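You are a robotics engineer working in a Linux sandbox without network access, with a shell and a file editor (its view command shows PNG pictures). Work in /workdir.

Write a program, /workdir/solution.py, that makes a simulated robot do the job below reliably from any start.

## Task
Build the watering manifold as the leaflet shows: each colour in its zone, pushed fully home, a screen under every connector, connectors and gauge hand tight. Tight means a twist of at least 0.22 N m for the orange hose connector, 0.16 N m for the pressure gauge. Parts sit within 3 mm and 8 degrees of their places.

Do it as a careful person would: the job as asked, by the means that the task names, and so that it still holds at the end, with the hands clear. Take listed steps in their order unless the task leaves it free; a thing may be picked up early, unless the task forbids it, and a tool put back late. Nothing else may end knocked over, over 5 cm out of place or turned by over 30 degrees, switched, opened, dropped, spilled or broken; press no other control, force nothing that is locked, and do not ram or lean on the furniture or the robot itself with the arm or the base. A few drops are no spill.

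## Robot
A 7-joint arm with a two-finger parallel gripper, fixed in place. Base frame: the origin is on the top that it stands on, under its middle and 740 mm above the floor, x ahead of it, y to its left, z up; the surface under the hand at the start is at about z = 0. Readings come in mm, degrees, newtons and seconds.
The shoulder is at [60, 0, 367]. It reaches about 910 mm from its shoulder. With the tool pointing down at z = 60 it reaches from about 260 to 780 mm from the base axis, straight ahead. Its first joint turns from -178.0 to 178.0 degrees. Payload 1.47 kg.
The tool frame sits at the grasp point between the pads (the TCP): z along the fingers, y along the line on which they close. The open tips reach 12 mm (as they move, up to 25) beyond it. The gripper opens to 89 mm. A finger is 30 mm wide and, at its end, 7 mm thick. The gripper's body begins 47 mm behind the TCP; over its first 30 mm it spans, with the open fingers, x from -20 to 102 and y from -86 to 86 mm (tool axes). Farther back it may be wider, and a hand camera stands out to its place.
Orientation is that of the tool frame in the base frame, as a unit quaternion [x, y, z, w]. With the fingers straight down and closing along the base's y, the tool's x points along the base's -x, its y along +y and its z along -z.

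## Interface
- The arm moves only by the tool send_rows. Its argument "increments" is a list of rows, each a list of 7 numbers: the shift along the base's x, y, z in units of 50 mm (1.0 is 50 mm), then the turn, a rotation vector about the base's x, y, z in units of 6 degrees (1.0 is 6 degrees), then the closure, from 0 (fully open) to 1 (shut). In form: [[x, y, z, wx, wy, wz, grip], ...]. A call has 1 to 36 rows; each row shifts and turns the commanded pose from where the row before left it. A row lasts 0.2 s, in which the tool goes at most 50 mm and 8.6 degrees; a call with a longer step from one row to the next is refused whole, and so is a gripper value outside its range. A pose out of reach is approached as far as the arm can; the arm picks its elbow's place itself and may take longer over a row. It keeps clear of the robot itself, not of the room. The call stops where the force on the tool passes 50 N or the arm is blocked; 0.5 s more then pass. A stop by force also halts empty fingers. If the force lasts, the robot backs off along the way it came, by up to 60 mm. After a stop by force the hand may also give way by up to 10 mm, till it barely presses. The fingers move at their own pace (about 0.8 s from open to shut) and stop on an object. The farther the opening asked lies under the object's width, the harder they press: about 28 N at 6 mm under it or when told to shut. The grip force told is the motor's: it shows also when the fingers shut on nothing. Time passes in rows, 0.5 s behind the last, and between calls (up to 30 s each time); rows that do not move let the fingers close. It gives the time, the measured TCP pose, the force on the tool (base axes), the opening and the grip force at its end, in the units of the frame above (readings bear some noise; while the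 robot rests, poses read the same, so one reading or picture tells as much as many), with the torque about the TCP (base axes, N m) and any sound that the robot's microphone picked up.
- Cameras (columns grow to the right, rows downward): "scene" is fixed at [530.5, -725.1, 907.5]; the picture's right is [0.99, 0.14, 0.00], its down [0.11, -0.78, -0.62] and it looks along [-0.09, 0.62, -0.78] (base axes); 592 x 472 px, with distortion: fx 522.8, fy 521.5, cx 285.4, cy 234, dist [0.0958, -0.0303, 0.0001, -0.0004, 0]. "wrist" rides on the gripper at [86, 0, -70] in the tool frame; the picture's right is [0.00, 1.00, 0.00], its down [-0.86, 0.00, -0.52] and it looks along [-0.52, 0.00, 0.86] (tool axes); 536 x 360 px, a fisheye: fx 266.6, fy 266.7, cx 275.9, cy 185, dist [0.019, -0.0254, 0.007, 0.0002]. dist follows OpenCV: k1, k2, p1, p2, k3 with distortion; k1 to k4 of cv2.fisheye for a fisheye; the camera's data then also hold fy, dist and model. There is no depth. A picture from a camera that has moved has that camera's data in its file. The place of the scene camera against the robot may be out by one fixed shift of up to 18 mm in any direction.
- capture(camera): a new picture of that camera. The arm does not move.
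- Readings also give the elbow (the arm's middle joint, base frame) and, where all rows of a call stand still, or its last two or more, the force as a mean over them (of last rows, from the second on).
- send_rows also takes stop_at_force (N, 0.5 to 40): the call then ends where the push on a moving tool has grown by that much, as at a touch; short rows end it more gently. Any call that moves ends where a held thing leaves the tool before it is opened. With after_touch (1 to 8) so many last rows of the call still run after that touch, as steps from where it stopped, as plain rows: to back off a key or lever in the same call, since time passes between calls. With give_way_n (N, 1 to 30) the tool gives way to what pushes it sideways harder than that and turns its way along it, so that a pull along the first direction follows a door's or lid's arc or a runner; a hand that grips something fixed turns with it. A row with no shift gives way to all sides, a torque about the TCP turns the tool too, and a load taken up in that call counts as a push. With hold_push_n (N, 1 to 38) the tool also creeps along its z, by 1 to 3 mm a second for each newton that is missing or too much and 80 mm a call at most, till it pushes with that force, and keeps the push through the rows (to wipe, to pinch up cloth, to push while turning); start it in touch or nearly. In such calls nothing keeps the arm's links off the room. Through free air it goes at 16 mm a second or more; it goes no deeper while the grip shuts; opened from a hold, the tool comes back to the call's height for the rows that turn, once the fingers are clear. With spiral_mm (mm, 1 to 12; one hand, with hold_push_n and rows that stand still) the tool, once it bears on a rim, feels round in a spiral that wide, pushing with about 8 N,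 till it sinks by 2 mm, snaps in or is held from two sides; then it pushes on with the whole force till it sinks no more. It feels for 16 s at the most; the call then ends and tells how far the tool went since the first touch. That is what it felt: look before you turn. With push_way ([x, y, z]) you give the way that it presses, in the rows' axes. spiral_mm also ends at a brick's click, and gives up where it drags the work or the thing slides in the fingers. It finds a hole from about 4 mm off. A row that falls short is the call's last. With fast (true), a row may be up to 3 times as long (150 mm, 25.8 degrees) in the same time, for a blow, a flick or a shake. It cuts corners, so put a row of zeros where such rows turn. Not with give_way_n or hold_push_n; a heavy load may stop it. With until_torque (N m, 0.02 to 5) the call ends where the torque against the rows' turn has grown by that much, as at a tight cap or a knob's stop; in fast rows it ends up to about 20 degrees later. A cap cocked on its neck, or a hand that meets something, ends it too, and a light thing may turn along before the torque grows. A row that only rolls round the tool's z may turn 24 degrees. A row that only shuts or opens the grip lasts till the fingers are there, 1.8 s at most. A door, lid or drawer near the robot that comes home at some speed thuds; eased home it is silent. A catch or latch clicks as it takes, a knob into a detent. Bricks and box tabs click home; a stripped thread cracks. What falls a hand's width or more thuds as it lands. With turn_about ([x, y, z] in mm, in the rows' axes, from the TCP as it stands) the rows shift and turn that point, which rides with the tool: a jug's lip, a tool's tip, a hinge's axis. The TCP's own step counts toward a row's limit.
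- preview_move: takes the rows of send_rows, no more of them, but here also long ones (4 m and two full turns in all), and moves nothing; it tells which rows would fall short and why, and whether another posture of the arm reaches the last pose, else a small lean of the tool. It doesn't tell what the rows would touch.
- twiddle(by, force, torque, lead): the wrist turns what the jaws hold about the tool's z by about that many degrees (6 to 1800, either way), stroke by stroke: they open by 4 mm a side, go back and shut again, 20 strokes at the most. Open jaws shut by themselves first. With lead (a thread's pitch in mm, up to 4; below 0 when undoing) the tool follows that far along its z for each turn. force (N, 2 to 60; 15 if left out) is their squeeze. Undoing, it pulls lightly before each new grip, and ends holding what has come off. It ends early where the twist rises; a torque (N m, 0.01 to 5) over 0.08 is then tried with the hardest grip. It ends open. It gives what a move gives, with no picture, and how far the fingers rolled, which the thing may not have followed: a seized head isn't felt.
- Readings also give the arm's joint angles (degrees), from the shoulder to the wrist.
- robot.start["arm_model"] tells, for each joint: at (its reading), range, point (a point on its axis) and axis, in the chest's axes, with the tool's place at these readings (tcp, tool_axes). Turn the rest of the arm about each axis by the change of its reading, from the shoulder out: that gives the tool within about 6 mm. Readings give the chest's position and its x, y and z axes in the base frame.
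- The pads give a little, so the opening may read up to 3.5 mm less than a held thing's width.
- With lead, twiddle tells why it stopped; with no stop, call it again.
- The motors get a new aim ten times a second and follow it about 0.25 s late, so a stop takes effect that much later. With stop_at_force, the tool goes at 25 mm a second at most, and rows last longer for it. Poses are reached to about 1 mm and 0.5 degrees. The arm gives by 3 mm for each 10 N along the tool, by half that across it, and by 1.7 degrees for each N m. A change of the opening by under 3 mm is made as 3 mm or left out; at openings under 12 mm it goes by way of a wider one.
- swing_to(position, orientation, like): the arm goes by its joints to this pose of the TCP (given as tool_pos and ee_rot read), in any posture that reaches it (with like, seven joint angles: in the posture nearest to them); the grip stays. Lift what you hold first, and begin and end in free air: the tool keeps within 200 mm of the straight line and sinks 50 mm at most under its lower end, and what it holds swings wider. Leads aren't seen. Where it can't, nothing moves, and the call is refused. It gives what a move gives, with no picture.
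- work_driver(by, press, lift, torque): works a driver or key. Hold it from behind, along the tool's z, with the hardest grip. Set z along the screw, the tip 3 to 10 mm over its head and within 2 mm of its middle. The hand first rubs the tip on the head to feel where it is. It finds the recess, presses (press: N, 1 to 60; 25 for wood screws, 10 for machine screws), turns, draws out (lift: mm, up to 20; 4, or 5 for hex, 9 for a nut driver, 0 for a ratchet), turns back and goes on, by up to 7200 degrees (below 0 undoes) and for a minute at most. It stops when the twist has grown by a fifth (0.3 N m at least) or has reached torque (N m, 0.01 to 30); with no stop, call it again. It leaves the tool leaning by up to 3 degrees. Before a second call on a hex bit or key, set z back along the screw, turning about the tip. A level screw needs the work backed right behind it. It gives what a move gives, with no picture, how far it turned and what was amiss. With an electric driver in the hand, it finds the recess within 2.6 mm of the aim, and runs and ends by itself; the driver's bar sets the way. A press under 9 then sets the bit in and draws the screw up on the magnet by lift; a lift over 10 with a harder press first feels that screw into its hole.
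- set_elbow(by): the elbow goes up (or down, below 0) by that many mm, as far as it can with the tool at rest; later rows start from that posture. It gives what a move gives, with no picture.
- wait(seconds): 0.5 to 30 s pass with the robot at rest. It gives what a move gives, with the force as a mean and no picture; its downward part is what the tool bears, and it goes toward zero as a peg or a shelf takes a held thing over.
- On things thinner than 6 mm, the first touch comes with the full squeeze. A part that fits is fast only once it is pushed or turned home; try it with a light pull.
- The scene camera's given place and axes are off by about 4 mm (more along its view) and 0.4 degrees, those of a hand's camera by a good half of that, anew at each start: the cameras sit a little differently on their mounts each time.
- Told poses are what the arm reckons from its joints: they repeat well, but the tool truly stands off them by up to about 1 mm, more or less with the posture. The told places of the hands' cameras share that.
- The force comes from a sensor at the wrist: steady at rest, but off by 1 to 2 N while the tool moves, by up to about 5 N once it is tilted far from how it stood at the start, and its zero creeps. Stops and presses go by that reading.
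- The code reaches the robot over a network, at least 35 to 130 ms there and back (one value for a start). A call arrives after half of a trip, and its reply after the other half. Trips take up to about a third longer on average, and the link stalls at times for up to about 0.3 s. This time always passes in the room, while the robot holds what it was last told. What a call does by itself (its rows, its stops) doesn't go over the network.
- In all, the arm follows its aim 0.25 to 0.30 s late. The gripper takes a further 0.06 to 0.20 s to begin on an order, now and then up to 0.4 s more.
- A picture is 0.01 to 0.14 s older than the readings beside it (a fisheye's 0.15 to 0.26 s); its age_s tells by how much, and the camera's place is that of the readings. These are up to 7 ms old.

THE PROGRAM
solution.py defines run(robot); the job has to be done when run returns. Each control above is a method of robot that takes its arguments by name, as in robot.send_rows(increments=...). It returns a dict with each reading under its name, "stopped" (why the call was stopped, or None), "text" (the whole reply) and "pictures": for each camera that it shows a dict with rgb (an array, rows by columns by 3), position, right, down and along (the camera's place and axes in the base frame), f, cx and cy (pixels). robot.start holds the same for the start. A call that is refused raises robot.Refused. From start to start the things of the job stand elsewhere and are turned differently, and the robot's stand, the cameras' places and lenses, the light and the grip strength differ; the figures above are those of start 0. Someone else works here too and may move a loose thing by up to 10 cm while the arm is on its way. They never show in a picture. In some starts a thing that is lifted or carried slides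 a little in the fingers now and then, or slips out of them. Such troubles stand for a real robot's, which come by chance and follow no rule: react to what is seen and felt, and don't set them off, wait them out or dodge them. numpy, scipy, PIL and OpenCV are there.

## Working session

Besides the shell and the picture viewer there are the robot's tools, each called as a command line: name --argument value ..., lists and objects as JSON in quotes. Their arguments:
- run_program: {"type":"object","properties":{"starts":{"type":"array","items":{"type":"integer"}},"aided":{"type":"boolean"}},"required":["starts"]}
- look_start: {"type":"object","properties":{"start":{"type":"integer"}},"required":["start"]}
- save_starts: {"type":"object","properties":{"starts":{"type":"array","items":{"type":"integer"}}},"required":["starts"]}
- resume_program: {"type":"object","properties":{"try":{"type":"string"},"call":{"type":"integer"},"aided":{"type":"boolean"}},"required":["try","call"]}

Start 0 reads:
clock: 0.0
tool_pos: [418.1, 287.2, 339.9]
ee_rot: [0.001, 1.0, -0.001, 0.0]
contact_force: [0.0, 0.0, 0.0]
torque: [0.0, 0.0, 0.0]
finger_gap: 88.8
grasp_force: 0.1
joint angles: [32.5, -2.4, 6.2, 117.5, 0.2, 65.0, -141.4]
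elbow: [91.2, 26.1, 662.1]
chest position: [0.2, 0.1, 367.3]
chest axes: [[1.0, 0.0, 0.0], [0.0, 1.0, 0.0], [0.0, 0.0, 1.0]]
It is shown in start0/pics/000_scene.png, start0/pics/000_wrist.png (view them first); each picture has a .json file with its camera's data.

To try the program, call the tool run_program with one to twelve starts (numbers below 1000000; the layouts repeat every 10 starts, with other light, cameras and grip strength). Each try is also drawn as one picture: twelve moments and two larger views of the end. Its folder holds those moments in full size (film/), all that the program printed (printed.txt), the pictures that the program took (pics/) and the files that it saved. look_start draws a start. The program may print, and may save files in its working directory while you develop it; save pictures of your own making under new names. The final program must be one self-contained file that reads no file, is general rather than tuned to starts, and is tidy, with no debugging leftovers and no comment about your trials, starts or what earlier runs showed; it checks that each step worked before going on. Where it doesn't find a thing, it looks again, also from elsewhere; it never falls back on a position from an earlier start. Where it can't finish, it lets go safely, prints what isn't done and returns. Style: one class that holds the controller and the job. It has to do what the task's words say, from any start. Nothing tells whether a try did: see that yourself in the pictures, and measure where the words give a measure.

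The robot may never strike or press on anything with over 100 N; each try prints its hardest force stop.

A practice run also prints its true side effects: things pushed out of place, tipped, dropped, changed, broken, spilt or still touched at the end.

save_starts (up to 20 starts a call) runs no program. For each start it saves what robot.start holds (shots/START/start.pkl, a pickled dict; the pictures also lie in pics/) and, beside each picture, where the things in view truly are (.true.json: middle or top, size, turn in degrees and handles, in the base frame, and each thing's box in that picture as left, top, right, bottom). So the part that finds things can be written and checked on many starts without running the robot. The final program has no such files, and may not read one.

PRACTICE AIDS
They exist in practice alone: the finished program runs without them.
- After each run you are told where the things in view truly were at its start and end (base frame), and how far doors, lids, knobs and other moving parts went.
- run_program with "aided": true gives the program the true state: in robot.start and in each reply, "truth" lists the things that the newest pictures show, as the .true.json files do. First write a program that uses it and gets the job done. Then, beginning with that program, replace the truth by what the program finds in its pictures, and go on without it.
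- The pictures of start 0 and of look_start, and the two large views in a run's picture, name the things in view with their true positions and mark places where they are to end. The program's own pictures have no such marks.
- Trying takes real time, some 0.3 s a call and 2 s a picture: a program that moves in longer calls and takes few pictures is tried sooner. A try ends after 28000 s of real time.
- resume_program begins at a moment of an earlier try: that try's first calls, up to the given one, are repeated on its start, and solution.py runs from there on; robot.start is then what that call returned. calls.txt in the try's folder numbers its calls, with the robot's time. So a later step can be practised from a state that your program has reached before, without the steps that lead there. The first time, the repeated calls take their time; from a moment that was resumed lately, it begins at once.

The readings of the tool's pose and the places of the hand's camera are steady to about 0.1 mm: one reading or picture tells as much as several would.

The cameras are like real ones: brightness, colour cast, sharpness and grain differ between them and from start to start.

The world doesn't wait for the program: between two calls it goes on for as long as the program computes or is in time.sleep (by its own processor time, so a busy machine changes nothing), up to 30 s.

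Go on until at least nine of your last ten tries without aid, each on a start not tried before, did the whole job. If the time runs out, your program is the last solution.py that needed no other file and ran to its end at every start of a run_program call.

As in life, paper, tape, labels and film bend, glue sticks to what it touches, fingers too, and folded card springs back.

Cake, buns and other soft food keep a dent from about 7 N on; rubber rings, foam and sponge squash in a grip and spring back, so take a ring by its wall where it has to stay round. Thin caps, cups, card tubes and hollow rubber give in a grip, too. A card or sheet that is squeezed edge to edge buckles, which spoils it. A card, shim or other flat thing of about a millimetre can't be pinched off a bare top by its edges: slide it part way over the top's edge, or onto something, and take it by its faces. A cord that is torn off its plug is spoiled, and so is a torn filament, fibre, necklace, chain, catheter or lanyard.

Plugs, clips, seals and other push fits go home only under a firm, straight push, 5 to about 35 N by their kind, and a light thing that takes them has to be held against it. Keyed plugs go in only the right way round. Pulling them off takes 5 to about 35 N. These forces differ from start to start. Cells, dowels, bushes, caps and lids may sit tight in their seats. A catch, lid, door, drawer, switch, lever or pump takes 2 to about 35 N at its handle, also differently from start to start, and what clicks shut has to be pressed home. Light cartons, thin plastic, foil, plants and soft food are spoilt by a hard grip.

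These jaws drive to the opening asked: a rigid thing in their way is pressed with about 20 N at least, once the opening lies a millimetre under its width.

```bash
cd /workdir; ls -laR . | head -50; cat start0/pics/*.json; nproc; free -g; python3 -c "import cv2, numpy, scipy; print(cv2.__version__, numpy.__version__, scipy.__version__)"
```

```text
.:
total 16
drwxr-xr-x  4 agent agent 4096 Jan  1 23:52 .
drwxr-xr-x 22 root  root  4096 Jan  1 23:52 ..
drwxr-xr-x  2 agent agent 4096 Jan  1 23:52 pics
drwxr-xr-x  3 agent agent 4096 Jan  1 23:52 start0

./pics:
total 8
drwxr-xr-x 2 agent agent 4096 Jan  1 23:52 .
drwxr-xr-x 4 agent agent 4096 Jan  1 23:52 ..

./start0:
total 12
drwxr-xr-x 3 agent agent 4096 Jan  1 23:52 .
drwxr-xr-x 4 agent agent 4096 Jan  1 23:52 ..
drwxr-xr-x 2 agent agent 4096 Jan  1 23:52 pics

./start0/pics:
total 784
drwxr-xr-x 2 agent agent   4096 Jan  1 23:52 .
drwxr-xr-x 3 agent agent   4096 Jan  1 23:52 ..
-rw-r--r-- 1 agent agent    273 Jan  1  1970 000_scene.json
-rw-r--r-- 1 agent agent 449462 Jan  1  1970 000_scene.png
-rw-r--r-- 1 agent agent    268 Jan  1  1970 000_wrist.json
-rw-r--r-- 1 agent agent 333092 Jan  1  1970 000_wrist.png
{"position": [530.5, -725.1, 907.5], "right": [0.9896, 0.1439, 0.0], "down": [0.1127, -0.7752, -0.6216], "along": [-0.0894, 0.6151, -0.7834], "f": 522.8, "cx": 285.4, "cy": 234.0, "fy": 521.5, "dist": [0.0958, -0.0303, 0.0001, -0.0004, 0], "model": "radial", "age_s": 0.04}{"position": [331.4, 286.6, 409.2], "right": [0.0017, 1.0, -0.0027], "down": [0.8562, -0.0001, 0.5165], "along": [0.5165, -0.0032, -0.8562], "f": 266.6, "cx": 275.9, "cy": 185.0, "fy": 266.7, "dist": [0.019, -0.0254, 0.007, 0.0002], "model": "fisheye", "age_s": 0.172}2
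               total        used        free      shared  buff/cache   available
Mem:               3           0           3           0           0           3
Swap:              0           0           0
4.12.0 2.3.5 1.16.1
```

View /workdir/start0/pics/000_scene.png

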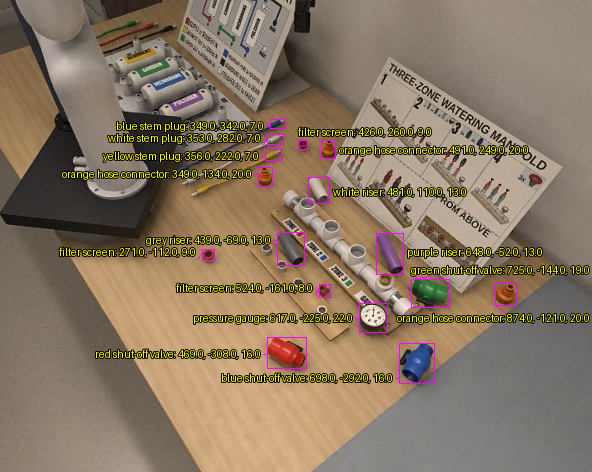

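View /workdir/start0/pics/000_wrist.png

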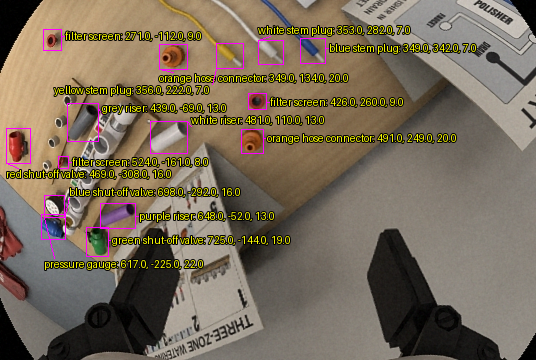

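save_starts --starts '[0,1,2,3,4,5,6,7,8,9,10,11,12,13,14,15,16,17,18,19]'

```text
shots/0: start.pkl, pics/000_scene.true.json, pics/000_wrist.true.json
shots/1: start.pkl, pics/000_scene.true.json, pics/000_wrist.true.json
shots/2: start.pkl, pics/000_scene.true.json, pics/000_wrist.true.json
shots/3: start.pkl, pics/000_scene.true.json, pics/000_wrist.true.json
shots/4: start.pkl, pics/000_scene.true.json, pics/000_wrist.true.json
shots/5: start.pkl, pics/000_scene.true.json, pics/000_wrist.true.json
shots/6: start.pkl, pics/000_scene.true.json, pics/000_wrist.true.json
shots/7: start.pkl, pics/000_scene.true.json, pics/000_wrist.true.json
shots/8: start.pkl, pics/000_scene.true.json, pics/000_wrist.true.json
shots/9: start.pkl, pics/000_scene.true.json, pics/000_wrist.true.json
shots/10: start.pkl, pics/000_scene.true.json, pics/000_wrist.true.json
shots/11: start.pkl, pics/000_scene.true.json, pics/000_wrist.true.json
shots/12: start.pkl, pics/000_scene.true.json, pics/000_wrist.true.json
shots/13: start.pkl, pics/000_scene.true.json, pics/000_wrist.true.json
shots/14: start.pkl, pics/000_scene.true.json, pics/000_wrist.true.json
shots/15: start.pkl, pics/000_scene.true.json, pics/000_wrist.true.json
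shots/16: start.pkl, pics/000_scene.true.json, pics/000_wrist.true.json
shots/17: start.pkl, pics/000_scene.true.json, pics/000_wrist.true.json
shots/18: start.pkl, pics/000_scene.true.json, pics/000_wrist.true.json
shots/19: start.pkl, pics/000_scene.true.json, pics/000_wrist.true.json
```

look_start --start 1

```text
clock: 0.0
tool_pos: [332.9, 221.7, 271.1]
ee_rot: [0.0, 1.0, 0.001, 0.0]
contact_force: [0.0, 0.0, 0.0]
torque: [0.0, 0.0, 0.0]
finger_gap: 88.7
grasp_force: 0.1
joint angles: [46.1, -19.1, -6.8, 145.8, -2.7, 53.1, -138.7]
elbow: [31.9, -38.0, 661.0]
chest position: [-0.1, -0.1, 367.0]
chest axes: [[1.0, 0.0, 0.0], [0.0, 1.0, 0.0], [0.0, 0.0, 1.0]]
pictures: runs/002_start1/pics/000_scene.png, runs/002_start1/pics/000_wrist.png
```

```bash
cd /workdir; ls shots/0 shots/0/pics; cat shots/0/pics/000_scene.true.json; echo; python3 -c "
import pickle
d=pickle.load(open('shots/0/start.pkl','rb'))
for k,v in d.items():
    if k=='pictures':
        for c,p in v.items(): print(c,{a:(b if a!='rgb' else b.shape) for a,b in p.items()})
    else: print(k,v)
"
```

```text
shots/0:
pics
start.pkl

shots/0/pics:
000_scene.json
000_scene.png
000_scene.true.json
000_wrist.json
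000_wrist.png
000_wrist.true.json
{"time_s": 0.0, "things": [{"name": "filter screen", "centre": [271.0, -112.0, 9.0], "size": [25.0, 25.0, 18.0], "yaw": -98.0, "tilt": 0, "foot_top_z": [0.0, 18.0], "box": [202, 249, 214, 260]}, {"name": "filter screen", "centre": [426.0, 260.0, 9.0], "size": [25.0, 25.0, 18.0], "yaw": -134.0, "tilt": 0, "foot_top_z": [0.0, 18.0], "box": [298, 140, 307, 149]}, {"name": "filter screen", "centre": [524.0, -161.0, 8.0], "size": [25.0, 25.0, 18.0], "yaw": -78.0, "tilt": 60, "foot_top_z": [-11.0, 27.0], "box": [319, 284, 330, 297]}, {"name": "white riser", "centre": [481.0, 110.0, 13.0], "size": [27.0, 27.0, 62.0], "yaw": 27.0, "tilt": 90, "foot_top_z": [0.0, 27.0], "box": [308, 177, 329, 203]}, {"name": "red shut-off valve", "centre": [469.0, -308.0, 16.0], "size": [39.0, 53.0, 66.0], "yaw": 68.0, "tilt": 90, "foot_top_z": [-14.0, 46.0], "box": [267, 337, 306, 368]}, {"name": "orange hose connector", "centre": [349.0, 134.0, 20.0], "size": [35.0, 35.0, 40.0], "yaw": 77.0, "tilt": 0, "foot_top_z": [0.0, 40.0], "box": [258, 167, 272, 186]}, {"name": "grey riser", "centre": [439.0, -69.0, 13.0], "size": [27.0, 27.0, 76.0], "yaw": 34.0, "tilt": 90, "foot_top_z": [0.0, 27.0], "box": [277, 232, 304, 265]}, {"name": "blue shut-off valve", "centre": [698.0, -292.0, 16.0], "size": [39.0, 53.0, 66.0], "yaw": 153.0, "tilt": 90, "foot_top_z": [-14.0, 46.0], "box": [399, 343, 434, 383]}, {"name": "orange hose connector", "centre": [491.0, 249.0, 20.0], "size": [35.0, 35.0, 40.0], "yaw": 44.0, "tilt": 0, "foot_top_z": [0.0, 40.0], "box": [321, 140, 335, 158]}, {"name": "purple riser", "centre": [648.0, -52.0, 13.0], "size": [27.0, 27.0, 90.0], "yaw": 22.0, "tilt": 90, "foot_top_z": [0.0, 27.0], "box": [376, 233, 403, 274]}, {"name": "green shut-off valve",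 "centre": [725.0, -144.0, 19.0], "size": [39.0, 53.0, 66.0], "yaw": -105.0, "tilt": 90, "foot_top_z": [-1.0, 40.0], "box": [411, 279, 449, 307]}, {"name": "orange hose connector", "centre": [874.0, -121.0, 20.0], "size": [35.0, 35.0, 40.0], "yaw": 150.0, "tilt": 0, "foot_top_z": [0.0, 40.0], "box": [495, 283, 516, 305]}, {"name": "pressure gauge", "centre": [617.0, -225.0, 22.0], "size": [50.0, 50.0, 43.0], "yaw": -131.0, "tilt": 0, "foot_top_z": [0.0, 43.0], "box": [359, 303, 387, 332]}, {"name": "white stem plug", "centre": [353.0, 282.0, 7.0], "size": [14.0, 14.0, 44.0], "yaw": 135.0, "tilt": 90, "foot_top_z": [0.0, 14.0], "box": [267, 134, 283, 144]}, {"name": "blue stem plug", "centre": [349.0, 342.0, 7.0], "size": [14.0, 14.0, 44.0], "yaw": 135.0, "tilt": 90, "foot_top_z": [0.0, 14.0], "box": [270, 119, 285, 128]}, {"name": "yellow stem plug", "centre": [356.0, 222.0, 7.0], "size": [14.0, 14.0, 44.0], "yaw": 135.0, "tilt": 90, "foot_top_z": [0.0, 14.0], "box": [265, 149, 281, 160]}]}
stopped None
text clock: 0.0
tool_pos: [418.1, 287.2, 339.9]
ee_rot: [0.001, 1.0, -0.001, 0.0]
contact_force: [0.0, 0.0, 0.0]
torque: [0.0, 0.0, 0.0]
finger_gap: 88.8
grasp_force: 0.1
joint angles: [32.5, -2.4, 6.2, 117.5, 0.2, 65.0, -141.4]
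elbow: [91.2, 26.1, 662.1]
chest position: [0.2, 0.1, 367.3]
chest axes: [[1.0, 0.0, 0.0], [0.0, 1.0, 0.0], [0.0, 0.0, 1.0]]
clock 0.0
tool_pos [418.1, 287.2, 339.9]
ee_rot [0.001, 1.0, -0.001, 0.0]
contact_force [0.0, 0.0, 0.0]
torque [0.0, 0.0, 0.0]
finger_gap 88.8
grasp_force 0.1
joint angles [32.5, -2.4, 6.2, 117.5, 0.2, 65.0, -141.4]
elbow [91.2, 26.1, 662.1]
chest position [0.2, 0.1, 367.3]
chest axes [[1.0, 0.0, 0.0], [0.0, 1.0, 0.0], [0.0, 0.0, 1.0]]
scene {'position': array([ 530.5, -725.1,  907.5]), 'right': array([0.9896, 0.1439, 0.    ]), 'down': array([ 0.1127, -0.7752, -0.6216]), 'along': array([-0.0894,  0.6151, -0.7834]), 'f': 522.8, 'cx': 285.4, 'cy': 234.0, 'fy': 521.5, 'dist': array([ 0.0958, -0.0303,  0.0001, -0.0004,  0.    ]), 'model': 'radial', 'age_s': 0.04, 'rgb': (472, 592, 3)}
wrist {'position': array([331.4, 286.6, 409.2]), 'right': array([ 0.0017,  1.    , -0.0027]), 'down': array([ 8.562e-01, -1.000e-04,  5.165e-01]), 'along': array([ 0.5165, -0.0032, -0.8562]), 'f': 266.6, 'cx': 275.9, 'cy': 185.0, 'fy': 266.7, 'dist': array([ 0.019 , -0.0254,  0.007 ,  0.0002]), 'model': 'fisheye', 'age_s': 0.172, 'rgb': (360, 536, 3)}
arm_model {'at': [32.48, -2.39, 6.18, 117.47, 0.22, 65.02, -141.38], 'range': [[-175.0, 175.0], [-116.0, 118.0], [-175.0, 175.0], [-3.0, 181.0], [-175.0, 175.0], [-95.0, 178.0], [-175.0, 175.0]], 'point': [[60.0, 0.0, 0.0], [60.0, 0.0, 0.0], [49.7, -6.6, 292.8], [90.6, 26.2, 295.0], [358.8, 240.2, 219.9], [358.8, 240.2, 219.9], [418.1, 287.4, 122.8]], 'axis': [[0.0, 0.0, 1.0], [-0.537, 0.8436, 0.0], [-0.0352, -0.0224, 0.9991], [-0.6246, 0.781, -0.0045], [0.7085, 0.5641, -0.424], [-0.6233, 0.782, -0.0011], [-0.0008, -0.002, -1.0]], 'slides': [False, False, False, False, False, False, False], 'tcp': [418.0, 287.1, -27.0], 'tool_axes':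 [[-1.0, 0.0011, 0.0008], [0.0011, 1.0, -0.002], [-0.0008, -0.002, -1.0]]}
```

View /workdir/runs/002_start1/pics/000_scene.png

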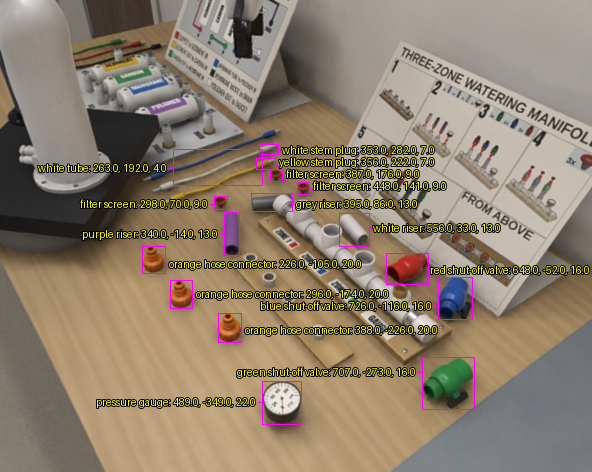

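```bash
cd /workdir; mkdir -p v; python3 -c "
import cv2, numpy as np
ims=[cv2.imread(f'shots/{i}/pics/000_scene.png') for i in range(20)]
print([i.shape for i in ims])
ims=[cv2.resize(i,(592,472)) for i in ims]
cv2.imwrite('v/a.png',np.vstack([np.hstack(ims[0:3]),np.hstack(ims[3:6])]))
cv2.imwrite('v/b.png',np.vstack([np.hstack(ims[6:9]),np.hstack(ims[9:12])]))
"
python3 - <<'E'
import json
for i in range(20):
    d=json.load(open(f'/workdir/shots/{i}/pics/000_scene.true.json'))
    if i>=11: continue
    print('---',i)
    for t in sorted(d['things'],key=lambda t:t['name']):
        if 'stem' in t['name'] or 'tube' in t['name']: continue
        print('  ',t['name'][:14],[int(x) for x in t['centre']],[int(x) for x in t['size']],t['yaw'],t['tilt'],t['foot_top_z'])
E
```

```text
[(472, 592, 3), (472, 592, 3), (472, 592, 3), (472, 592, 3), (472, 592, 3), (472, 592, 3), (472, 592, 3), (472, 592, 3), (472, 592, 3), (472, 592, 3), (472, 592, 3), (472, 592, 3), (472, 592, 3), (472, 592, 3), (472, 592, 3), (472, 592, 3), (472, 592, 3), (472, 592, 3), (472, 592, 3), (472, 592, 3)]
--- 0
   blue shut-off  [698, -292, 16] [39, 53, 66] 153.0 90 [-14.0, 46.0]
   filter screen [271, -112, 9] [25, 25, 18] -98.0 0 [0.0, 18.0]
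   filter screen [426, 260, 9] [25, 25, 18] -134.0 0 [0.0, 18.0]
   filter screen [524, -161, 8] [25, 25, 18] -78.0 60 [-11.0, 27.0]
   green shut-off [725, -144, 19] [39, 53, 66] -105.0 90 [-1.0, 40.0]
   grey riser [439, -69, 13] [27, 27, 76] 34.0 90 [0.0, 27.0]
   orange hose co [349, 134, 20] [35, 35, 40] 77.0 0 [0.0, 40.0]
   orange hose co [491, 249, 20] [35, 35, 40] 44.0 0 [0.0, 40.0]
   orange hose co [874, -121, 20] [35, 35, 40] 150.0 0 [0.0, 40.0]
   pressure gauge [617, -225, 22] [50, 50, 43] -131.0 0 [0.0, 43.0]
   purple riser [648, -52, 13] [27, 27, 90] 22.0 90 [0.0, 27.0]
   red shut-off v [469, -308, 16] [39, 53, 66] 68.0 90 [-14.0, 46.0]
   white riser [481, 110, 13] [27, 27, 62] 27.0 90 [0.0, 27.0]
--- 1
   blue shut-off  [726, -116, 16] [39, 53, 66] -19.0 90 [-14.0, 46.0]
   filter screen [387, 176, 9] [25, 25, 18] -10.0 0 [0.0, 18.0]
   filter screen [298, 70, 9] [25, 25, 18] 89.0 0 [0.0, 18.0]
   filter screen [448, 141, 9] [25, 25, 18] 110.0 0 [0.0, 18.0]
   green shut-off [707, -273, 16] [39, 53, 66] -47.0 90 [-14.0, 46.0]
   grey riser [395, 86, 13] [27, 27, 76] 110.0 90 [0.0, 27.0]
   orange hose co [296, -174, 20] [35, 35, 40] -7.0 0 [0.0, 40.0]
   orange hose co [226, -105, 20] [35, 35, 40] -82.0 0 [0.0, 40.0]
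   orange hose co [388, -226, 20] [35, 35, 40] 88.0 0 [0.0, 40.0]
   pressure gauge [489, -349, 22] [50, 50, 43] 63.0 0 [0.0, 43.0]
   purple riser [340, -14, 13] [27, 27, 90] 14.0 90 [0.0, 27.0]
   red shut-off v [648, -52, 16] [39, 53, 66] 133.0 90 [-14.0, 46.0]
   white riser [556, 33, 13] [27, 27, 62] 35.0 90 [0.0, 27.0]
--- 2
   blue shut-off  [346, -20, 14] [39, 53, 66] 1.0 90 [-16.0, 44.0]
   filter screen [570, 243, 7] [25, 25, 18] 10.0 0 [-2.0, 16.0]
   filter screen [363, 126, 7] [25, 25, 18] -149.0 0 [-2.0, 16.0]
   filter screen [407, -24, 7] [25, 25, 18] -169.0 0 [-2.0, 16.0]
   green shut-off [294, 366, 14] [39, 53, 66] 180.0 90 [-16.0, 44.0]
   grey riser [587, 323, 11] [27, 27, 76] -55.0 90 [-2.0, 25.0]
   manifold leafl [460, -166, 131] [420, 193, 265] -180.0 0 [-2.0, 263.0]
   orange hose co [460, -5, 18] [35, 35, 40] -70.0 0 [-2.0, 38.0]
   orange hose co [675, 72, 18] [35, 35, 40] 149.0 0 [-2.0, 38.0]
   orange hose co [459, 296, 18] [35, 35, 40] 144.0 0 [-2.0, 38.0]
   plywood screen [460, 183, 11] [270, 50, 25] 180.0 0 [-2.0, 23.0]
   pressure gauge [317, 270, 20] [50, 50, 43] 60.0 0 [-2.0, 41.0]
   purple riser [618, -6, 11] [27, 27, 90] 94.0 90 [-2.0, 25.0]
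   red shut-off v [218, 172, 14] [39, 53, 66] 81.0 90 [-16.0, 44.0]
   white riser [711, 258, 11] [27, 27, 62] -162.0 90 [-2.0, 25.0]
--- 3
   blue shut-off  [380, -205, 16] [39, 53, 66] -104.0 90 [-14.0, 46.0]
   filter screen [720, -163, 9] [25, 25, 18] 123.0 5 [-1.0, 20.0]
   filter screen [461, -271, 9] [25, 25, 18] -120.0 0 [0.0, 18.0]
   filter screen [560, -176, 9] [25, 25, 18] -140.0 0 [0.0, 18.0]
   green shut-off [566, -369, 16] [39, 53, 66] 96.0 90 [-14.0, 46.0]
   grey riser [538, 37, 13] [27, 27, 76] 34.0 90 [0.0, 27.0]
   orange hose co [299, 62, 20] [35, 35, 40] 124.0 0 [0.0, 40.0]
   orange hose co [220, -8, 20] [35, 35, 40] 178.0 0 [0.0, 40.0]
   orange hose co [737, -245, 20] [35, 35, 40] 126.0 0 [0.0, 40.0]
   plywood screen [465, -158, 13] [270, 50, 25] -45.0 0 [0.0, 25.0]
   pressure gauge [677, -103, 22] [50, 50, 43] 43.0 0 [0.0, 43.0]
   purple riser [417, 149, 13] [27, 27, 90] -104.0 90 [0.0, 27.0]
   red shut-off v [817, -177, 16] [39, 53, 66] -123.0 90 [-14.0, 46.0]
   white riser [269, -139, 13] [27, 27, 62] -108.0 90 [0.0, 27.0]
--- 4
   blue shut-off  [45, -513, 16] [39, 53, 66] 52.0 90 [-14.0, 46.0]
   filter screen [40, -429, 9] [25, 25, 18] 151.0 0 [0.0, 18.0]
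   filter screen [322, -190, 9] [25, 25, 18] -19.0 0 [0.0, 18.0]
   filter screen [320, -256, 9] [25, 25, 18] -162.0 0 [0.0, 18.0]
   green shut-off [197, -705, 16] [39, 53, 66] 6.0 90 [-14.0, 46.0]
   grey riser [374, -335, 13] [27, 27, 76] -35.0 90 [0.0, 27.0]
   orange hose co [374, -455, 20] [35, 35, 40] 136.0 0 [0.0, 40.0]
   orange hose co [80, -280, 20] [35, 35, 40] 82.0 0 [0.0, 40.0]
   orange hose co [86, -607, 20] [35, 35, 40] 38.0 0 [0.0, 40.0]
   plywood screen [167, -490, 13] [270, 50, 25] -90.0 0 [0.0, 25.0]
   pressure gauge [271, -712, 22] [50, 50, 43] -93.0 0 [0.0, 43.0]
   purple riser [149, -219, 13] [27, 27, 90] 158.0 90 [0.0, 27.0]
   red shut-off v [38, -700, 16] [39, 53, 66] 171.0 90 [-14.0, 46.0]
   white riser [100, -345, 13] [27, 27, 62] 85.0 90 [0.0, 27.0]
--- 5
   blue shut-off  [413, -24, 14] [39, 53, 66] 168.0 90 [-16.0, 44.0]
   filter screen [420, 328, 7] [25, 25, 18] 71.0 0 [-2.0, 16.0]
   filter screen [794, -49, 7] [25, 25, 18] 132.0 0 [-2.0, 16.0]
   filter screen [785, 204, 7] [25, 25, 18] 14.0 0 [-2.0, 16.0]
   green shut-off [251, -21, 14] [39, 53, 66] -60.0 90 [-16.0, 44.0]
   grey riser [644, 361, 11] [27, 27, 76] 28.0 90 [-2.0, 25.0]
   orange hose co [718, 164, 18] [35, 35, 40] -27.0 0 [-2.0, 38.0]
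   orange hose co [687, 277, 18] [35, 35, 40] 130.0 0 [-2.0, 38.0]
   orange hose co [336, 139, 18] [35, 35, 40] -102.0 0 [-2.0, 38.0]
   plywood screen [510, 183, 11] [270, 50, 25] 180.0 0 [-2.0, 23.0]
   pressure gauge [339, 332, 20] [50, 50, 43] 106.0 0 [-2.0, 41.0]
   purple riser [523, 284, 11] [27, 27, 90] -124.0 90 [-4.0, 26.0]
   red shut-off v [506, -10, 17] [39, 53, 66] 115.0 90 [-3.0, 38.0]
   white riser [755, 52, 11] [27, 27, 62] -154.0 90 [-2.0, 25.0]
--- 6
   blue shut-off  [240, 156, 14] [39, 53, 66] 16.0 90 [-16.0, 44.0]
   filter screen [774, 96, 7] [25, 25, 18] -157.0 0 [-2.0, 16.0]
   filter screen [515, 378, 7] [25, 25, 18] 61.0 0 [-2.0, 16.0]
   filter screen [246, 334, 7] [25, 25, 18] -55.0 0 [-2.0, 16.0]
   green shut-off [252, 49, 14] [39, 53, 66] -8.0 90 [-16.0, 44.0]
   grey riser [705, 225, 11] [27, 27, 76] 91.0 90 [-2.0, 25.0]
   manifold leafl [460, -112, 131] [420, 193, 265] 179.0 0 [-2.0, 263.0]
   orange hose co [685, 149, 18] [35, 35, 40] 75.0 0 [-2.0, 38.0]
   orange hose co [718, 16, 18] [35, 35, 40] 7.0 0 [-2.0, 38.0]
   orange hose co [320, 358, 18] [35, 35, 40] 117.0 0 [-2.0, 38.0]
   pressure gauge [403, 39, 20] [50, 50, 43] 114.0 0 [-2.0, 41.0]
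   purple riser [633, 335, 11] [27, 27, 90] 54.0 90 [-2.0, 25.0]
   red shut-off v [173, -63, 15] [39, 53, 66] -176.0 90 [-14.0, 43.0]
   white riser [409, 333, 11] [27, 27, 62] -133.0 90 [-2.0, 25.0]
--- 7
   blue shut-off  [209, 183, 14] [39, 53, 66] -108.0 90 [-16.0, 44.0]
   filter screen [572, 171, 7] [25, 25, 18] 152.0 0 [-2.0, 16.0]
   filter screen [379, 220, 15] [25, 25, 18] 58.0 0 [6.0, 24.0]
   filter screen [675, 303, 7] [25, 25, 18] -123.0 0 [-2.0, 16.0]
   green shut-off [294, 18, 14] [39, 53, 66] -131.0 90 [-16.0, 44.0]
   grey riser [614, 225, 11] [27, 27, 76] 100.0 90 [-2.0, 25.0]
   manifold leafl [410, -116, 131] [420, 193, 265] -180.0 0 [-2.0, 263.0]
   orange hose co [674, 51, 18] [35, 35, 40] -53.0 0 [-2.0, 38.0]
   orange hose co [520, 309, 18] [35, 35, 40] -6.0 0 [-2.0, 38.0]
   orange hose co [203, 103, 18] [35, 35, 40] -90.0 0 [-2.0, 38.0]
   plywood screen [410, 233, 11] [270, 50, 25] 180.0 0 [-2.0, 23.0]
   pressure gauge [309, 196, 20] [50, 50, 43] -62.0 0 [-2.0, 41.0]
   purple riser [373, 349, 11] [27, 27, 90] 43.0 90 [-2.0, 25.0]
   red shut-off v [442, 37, 17] [39, 53, 66] 88.0 90 [-3.0, 38.0]
   white riser [630, 409, 11] [27, 27, 62] 156.0 90 [-2.0, 25.0]
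--- 8
   blue shut-off  [214, 12, 16] [39, 53, 66] -39.0 90 [-14.0, 46.0]
   filter screen [347, -229, 9] [25, 25, 18] -79.0 0 [0.0, 18.0]
   filter screen [119, -170, 9] [25, 25, 18] 38.0 0 [0.0, 18.0]
   filter screen [431, 146, 9] [25, 25, 18] 177.0 0 [0.0, 18.0]
   green shut-off [252, -405, 16] [39, 53, 66] -135.0 90 [-14.0, 46.0]
   grey riser [437, -143, 13] [27, 27, 76] 113.0 90 [0.0, 27.0]
   orange hose co [361, 142, 20] [35, 35, 40] 144.0 0 [0.0, 40.0]
   orange hose co [691, -65, 20] [35, 35, 40] 76.0 0 [0.0, 40.0]
   orange hose co [278, 60, 20] [35, 35, 40] 160.0 0 [0.0, 40.0]
   plywood screen [267, -40, 13] [270, 50, 25] -135.0 0 [0.0, 25.0]
   pressure gauge [403, 38, 22] [50, 50, 43] 53.0 0 [0.0, 43.0]
   purple riser [491, 106, 13] [27, 27, 90] -69.0 90 [0.0, 27.0]
   red shut-off v [195, -302, 16] [39, 53, 66] -149.0 90 [-14.0, 46.0]
   white riser [545, 34, 13] [27, 27, 62] 171.0 90 [0.0, 27.0]
--- 9
   blue shut-off  [423, -16, 18] [39, 53, 66] -132.0 90 [-2.0, 37.0]
   filter screen [262, 226, 7] [25, 25, 18] -34.0 0 [-2.0, 16.0]
   filter screen [359, 255, 7] [25, 25, 18] 115.0 0 [-2.0, 16.0]
   filter screen [503, -23, 7] [25, 25, 18] -158.0 0 [-2.0, 16.0]
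   green shut-off [367, 367, 14] [39, 53, 66] -17.0 90 [-16.0, 44.0]
   grey riser [785, -104, 11] [27, 27, 76] 70.0 90 [-2.0, 25.0]
   manifold leafl [460, -166, 131] [420, 193, 265] -180.0 0 [-2.0, 263.0]
   orange hose co [740, 140, 18] [35, 35, 40] -96.0 0 [-2.0, 38.0]
   orange hose co [719, 65, 18] [35, 35, 40] 134.0 0 [-2.0, 38.0]
   orange hose co [457, 258, 18] [35, 35, 40] -98.0 0 [-2.0, 38.0]
   plywood screen [460, 183, 11] [270, 50, 25] 180.0 0 [-2.0, 23.0]
   pressure gauge [657, 224, 20] [50, 50, 43] 68.0 0 [-2.0, 41.0]
   purple riser [587, 130, 11] [27, 27, 90] 90.0 90 [-2.0, 25.0]
   red shut-off v [189, -28, 14] [39, 53, 66] -51.0 90 [-16.0, 44.0]
   white riser [524, 309, 11] [27, 27, 62] 7.0 90 [-2.0, 25.0]
--- 10
   blue shut-off  [698, -292, 16] [39, 53, 66] 153.0 90 [-14.0, 46.0]
   filter screen [271, -112, 9] [25, 25, 18] -98.0 0 [0.0, 18.0]
   filter screen [426, 260, 9] [25, 25, 18] -134.0 0 [0.0, 18.0]
   filter screen [524, -161, 8] [25, 25, 18] -78.0 60 [-11.0, 27.0]
   green shut-off [725, -144, 19] [39, 53, 66] -105.0 90 [-1.0, 40.0]
   grey riser [439, -69, 13] [27, 27, 76] 34.0 90 [0.0, 27.0]
   orange hose co [349, 134, 20] [35, 35, 40] 77.0 0 [0.0, 40.0]
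   orange hose co [491, 249, 20] [35, 35, 40] 44.0 0 [0.0, 40.0]
   orange hose co [874, -121, 20] [35, 35, 40] 150.0 0 [0.0, 40.0]
   pressure gauge [617, -225, 22] [50, 50, 43] -131.0 0 [0.0, 43.0]
   purple riser [648, -52, 13] [27, 27, 90] 22.0 90 [0.0, 27.0]
   red shut-off v [469, -308, 16] [39, 53, 66] 68.0 90 [-14.0, 46.0]
   white riser [481, 110, 13] [27, 27, 62] 27.0 90 [0.0, 27.0]
```

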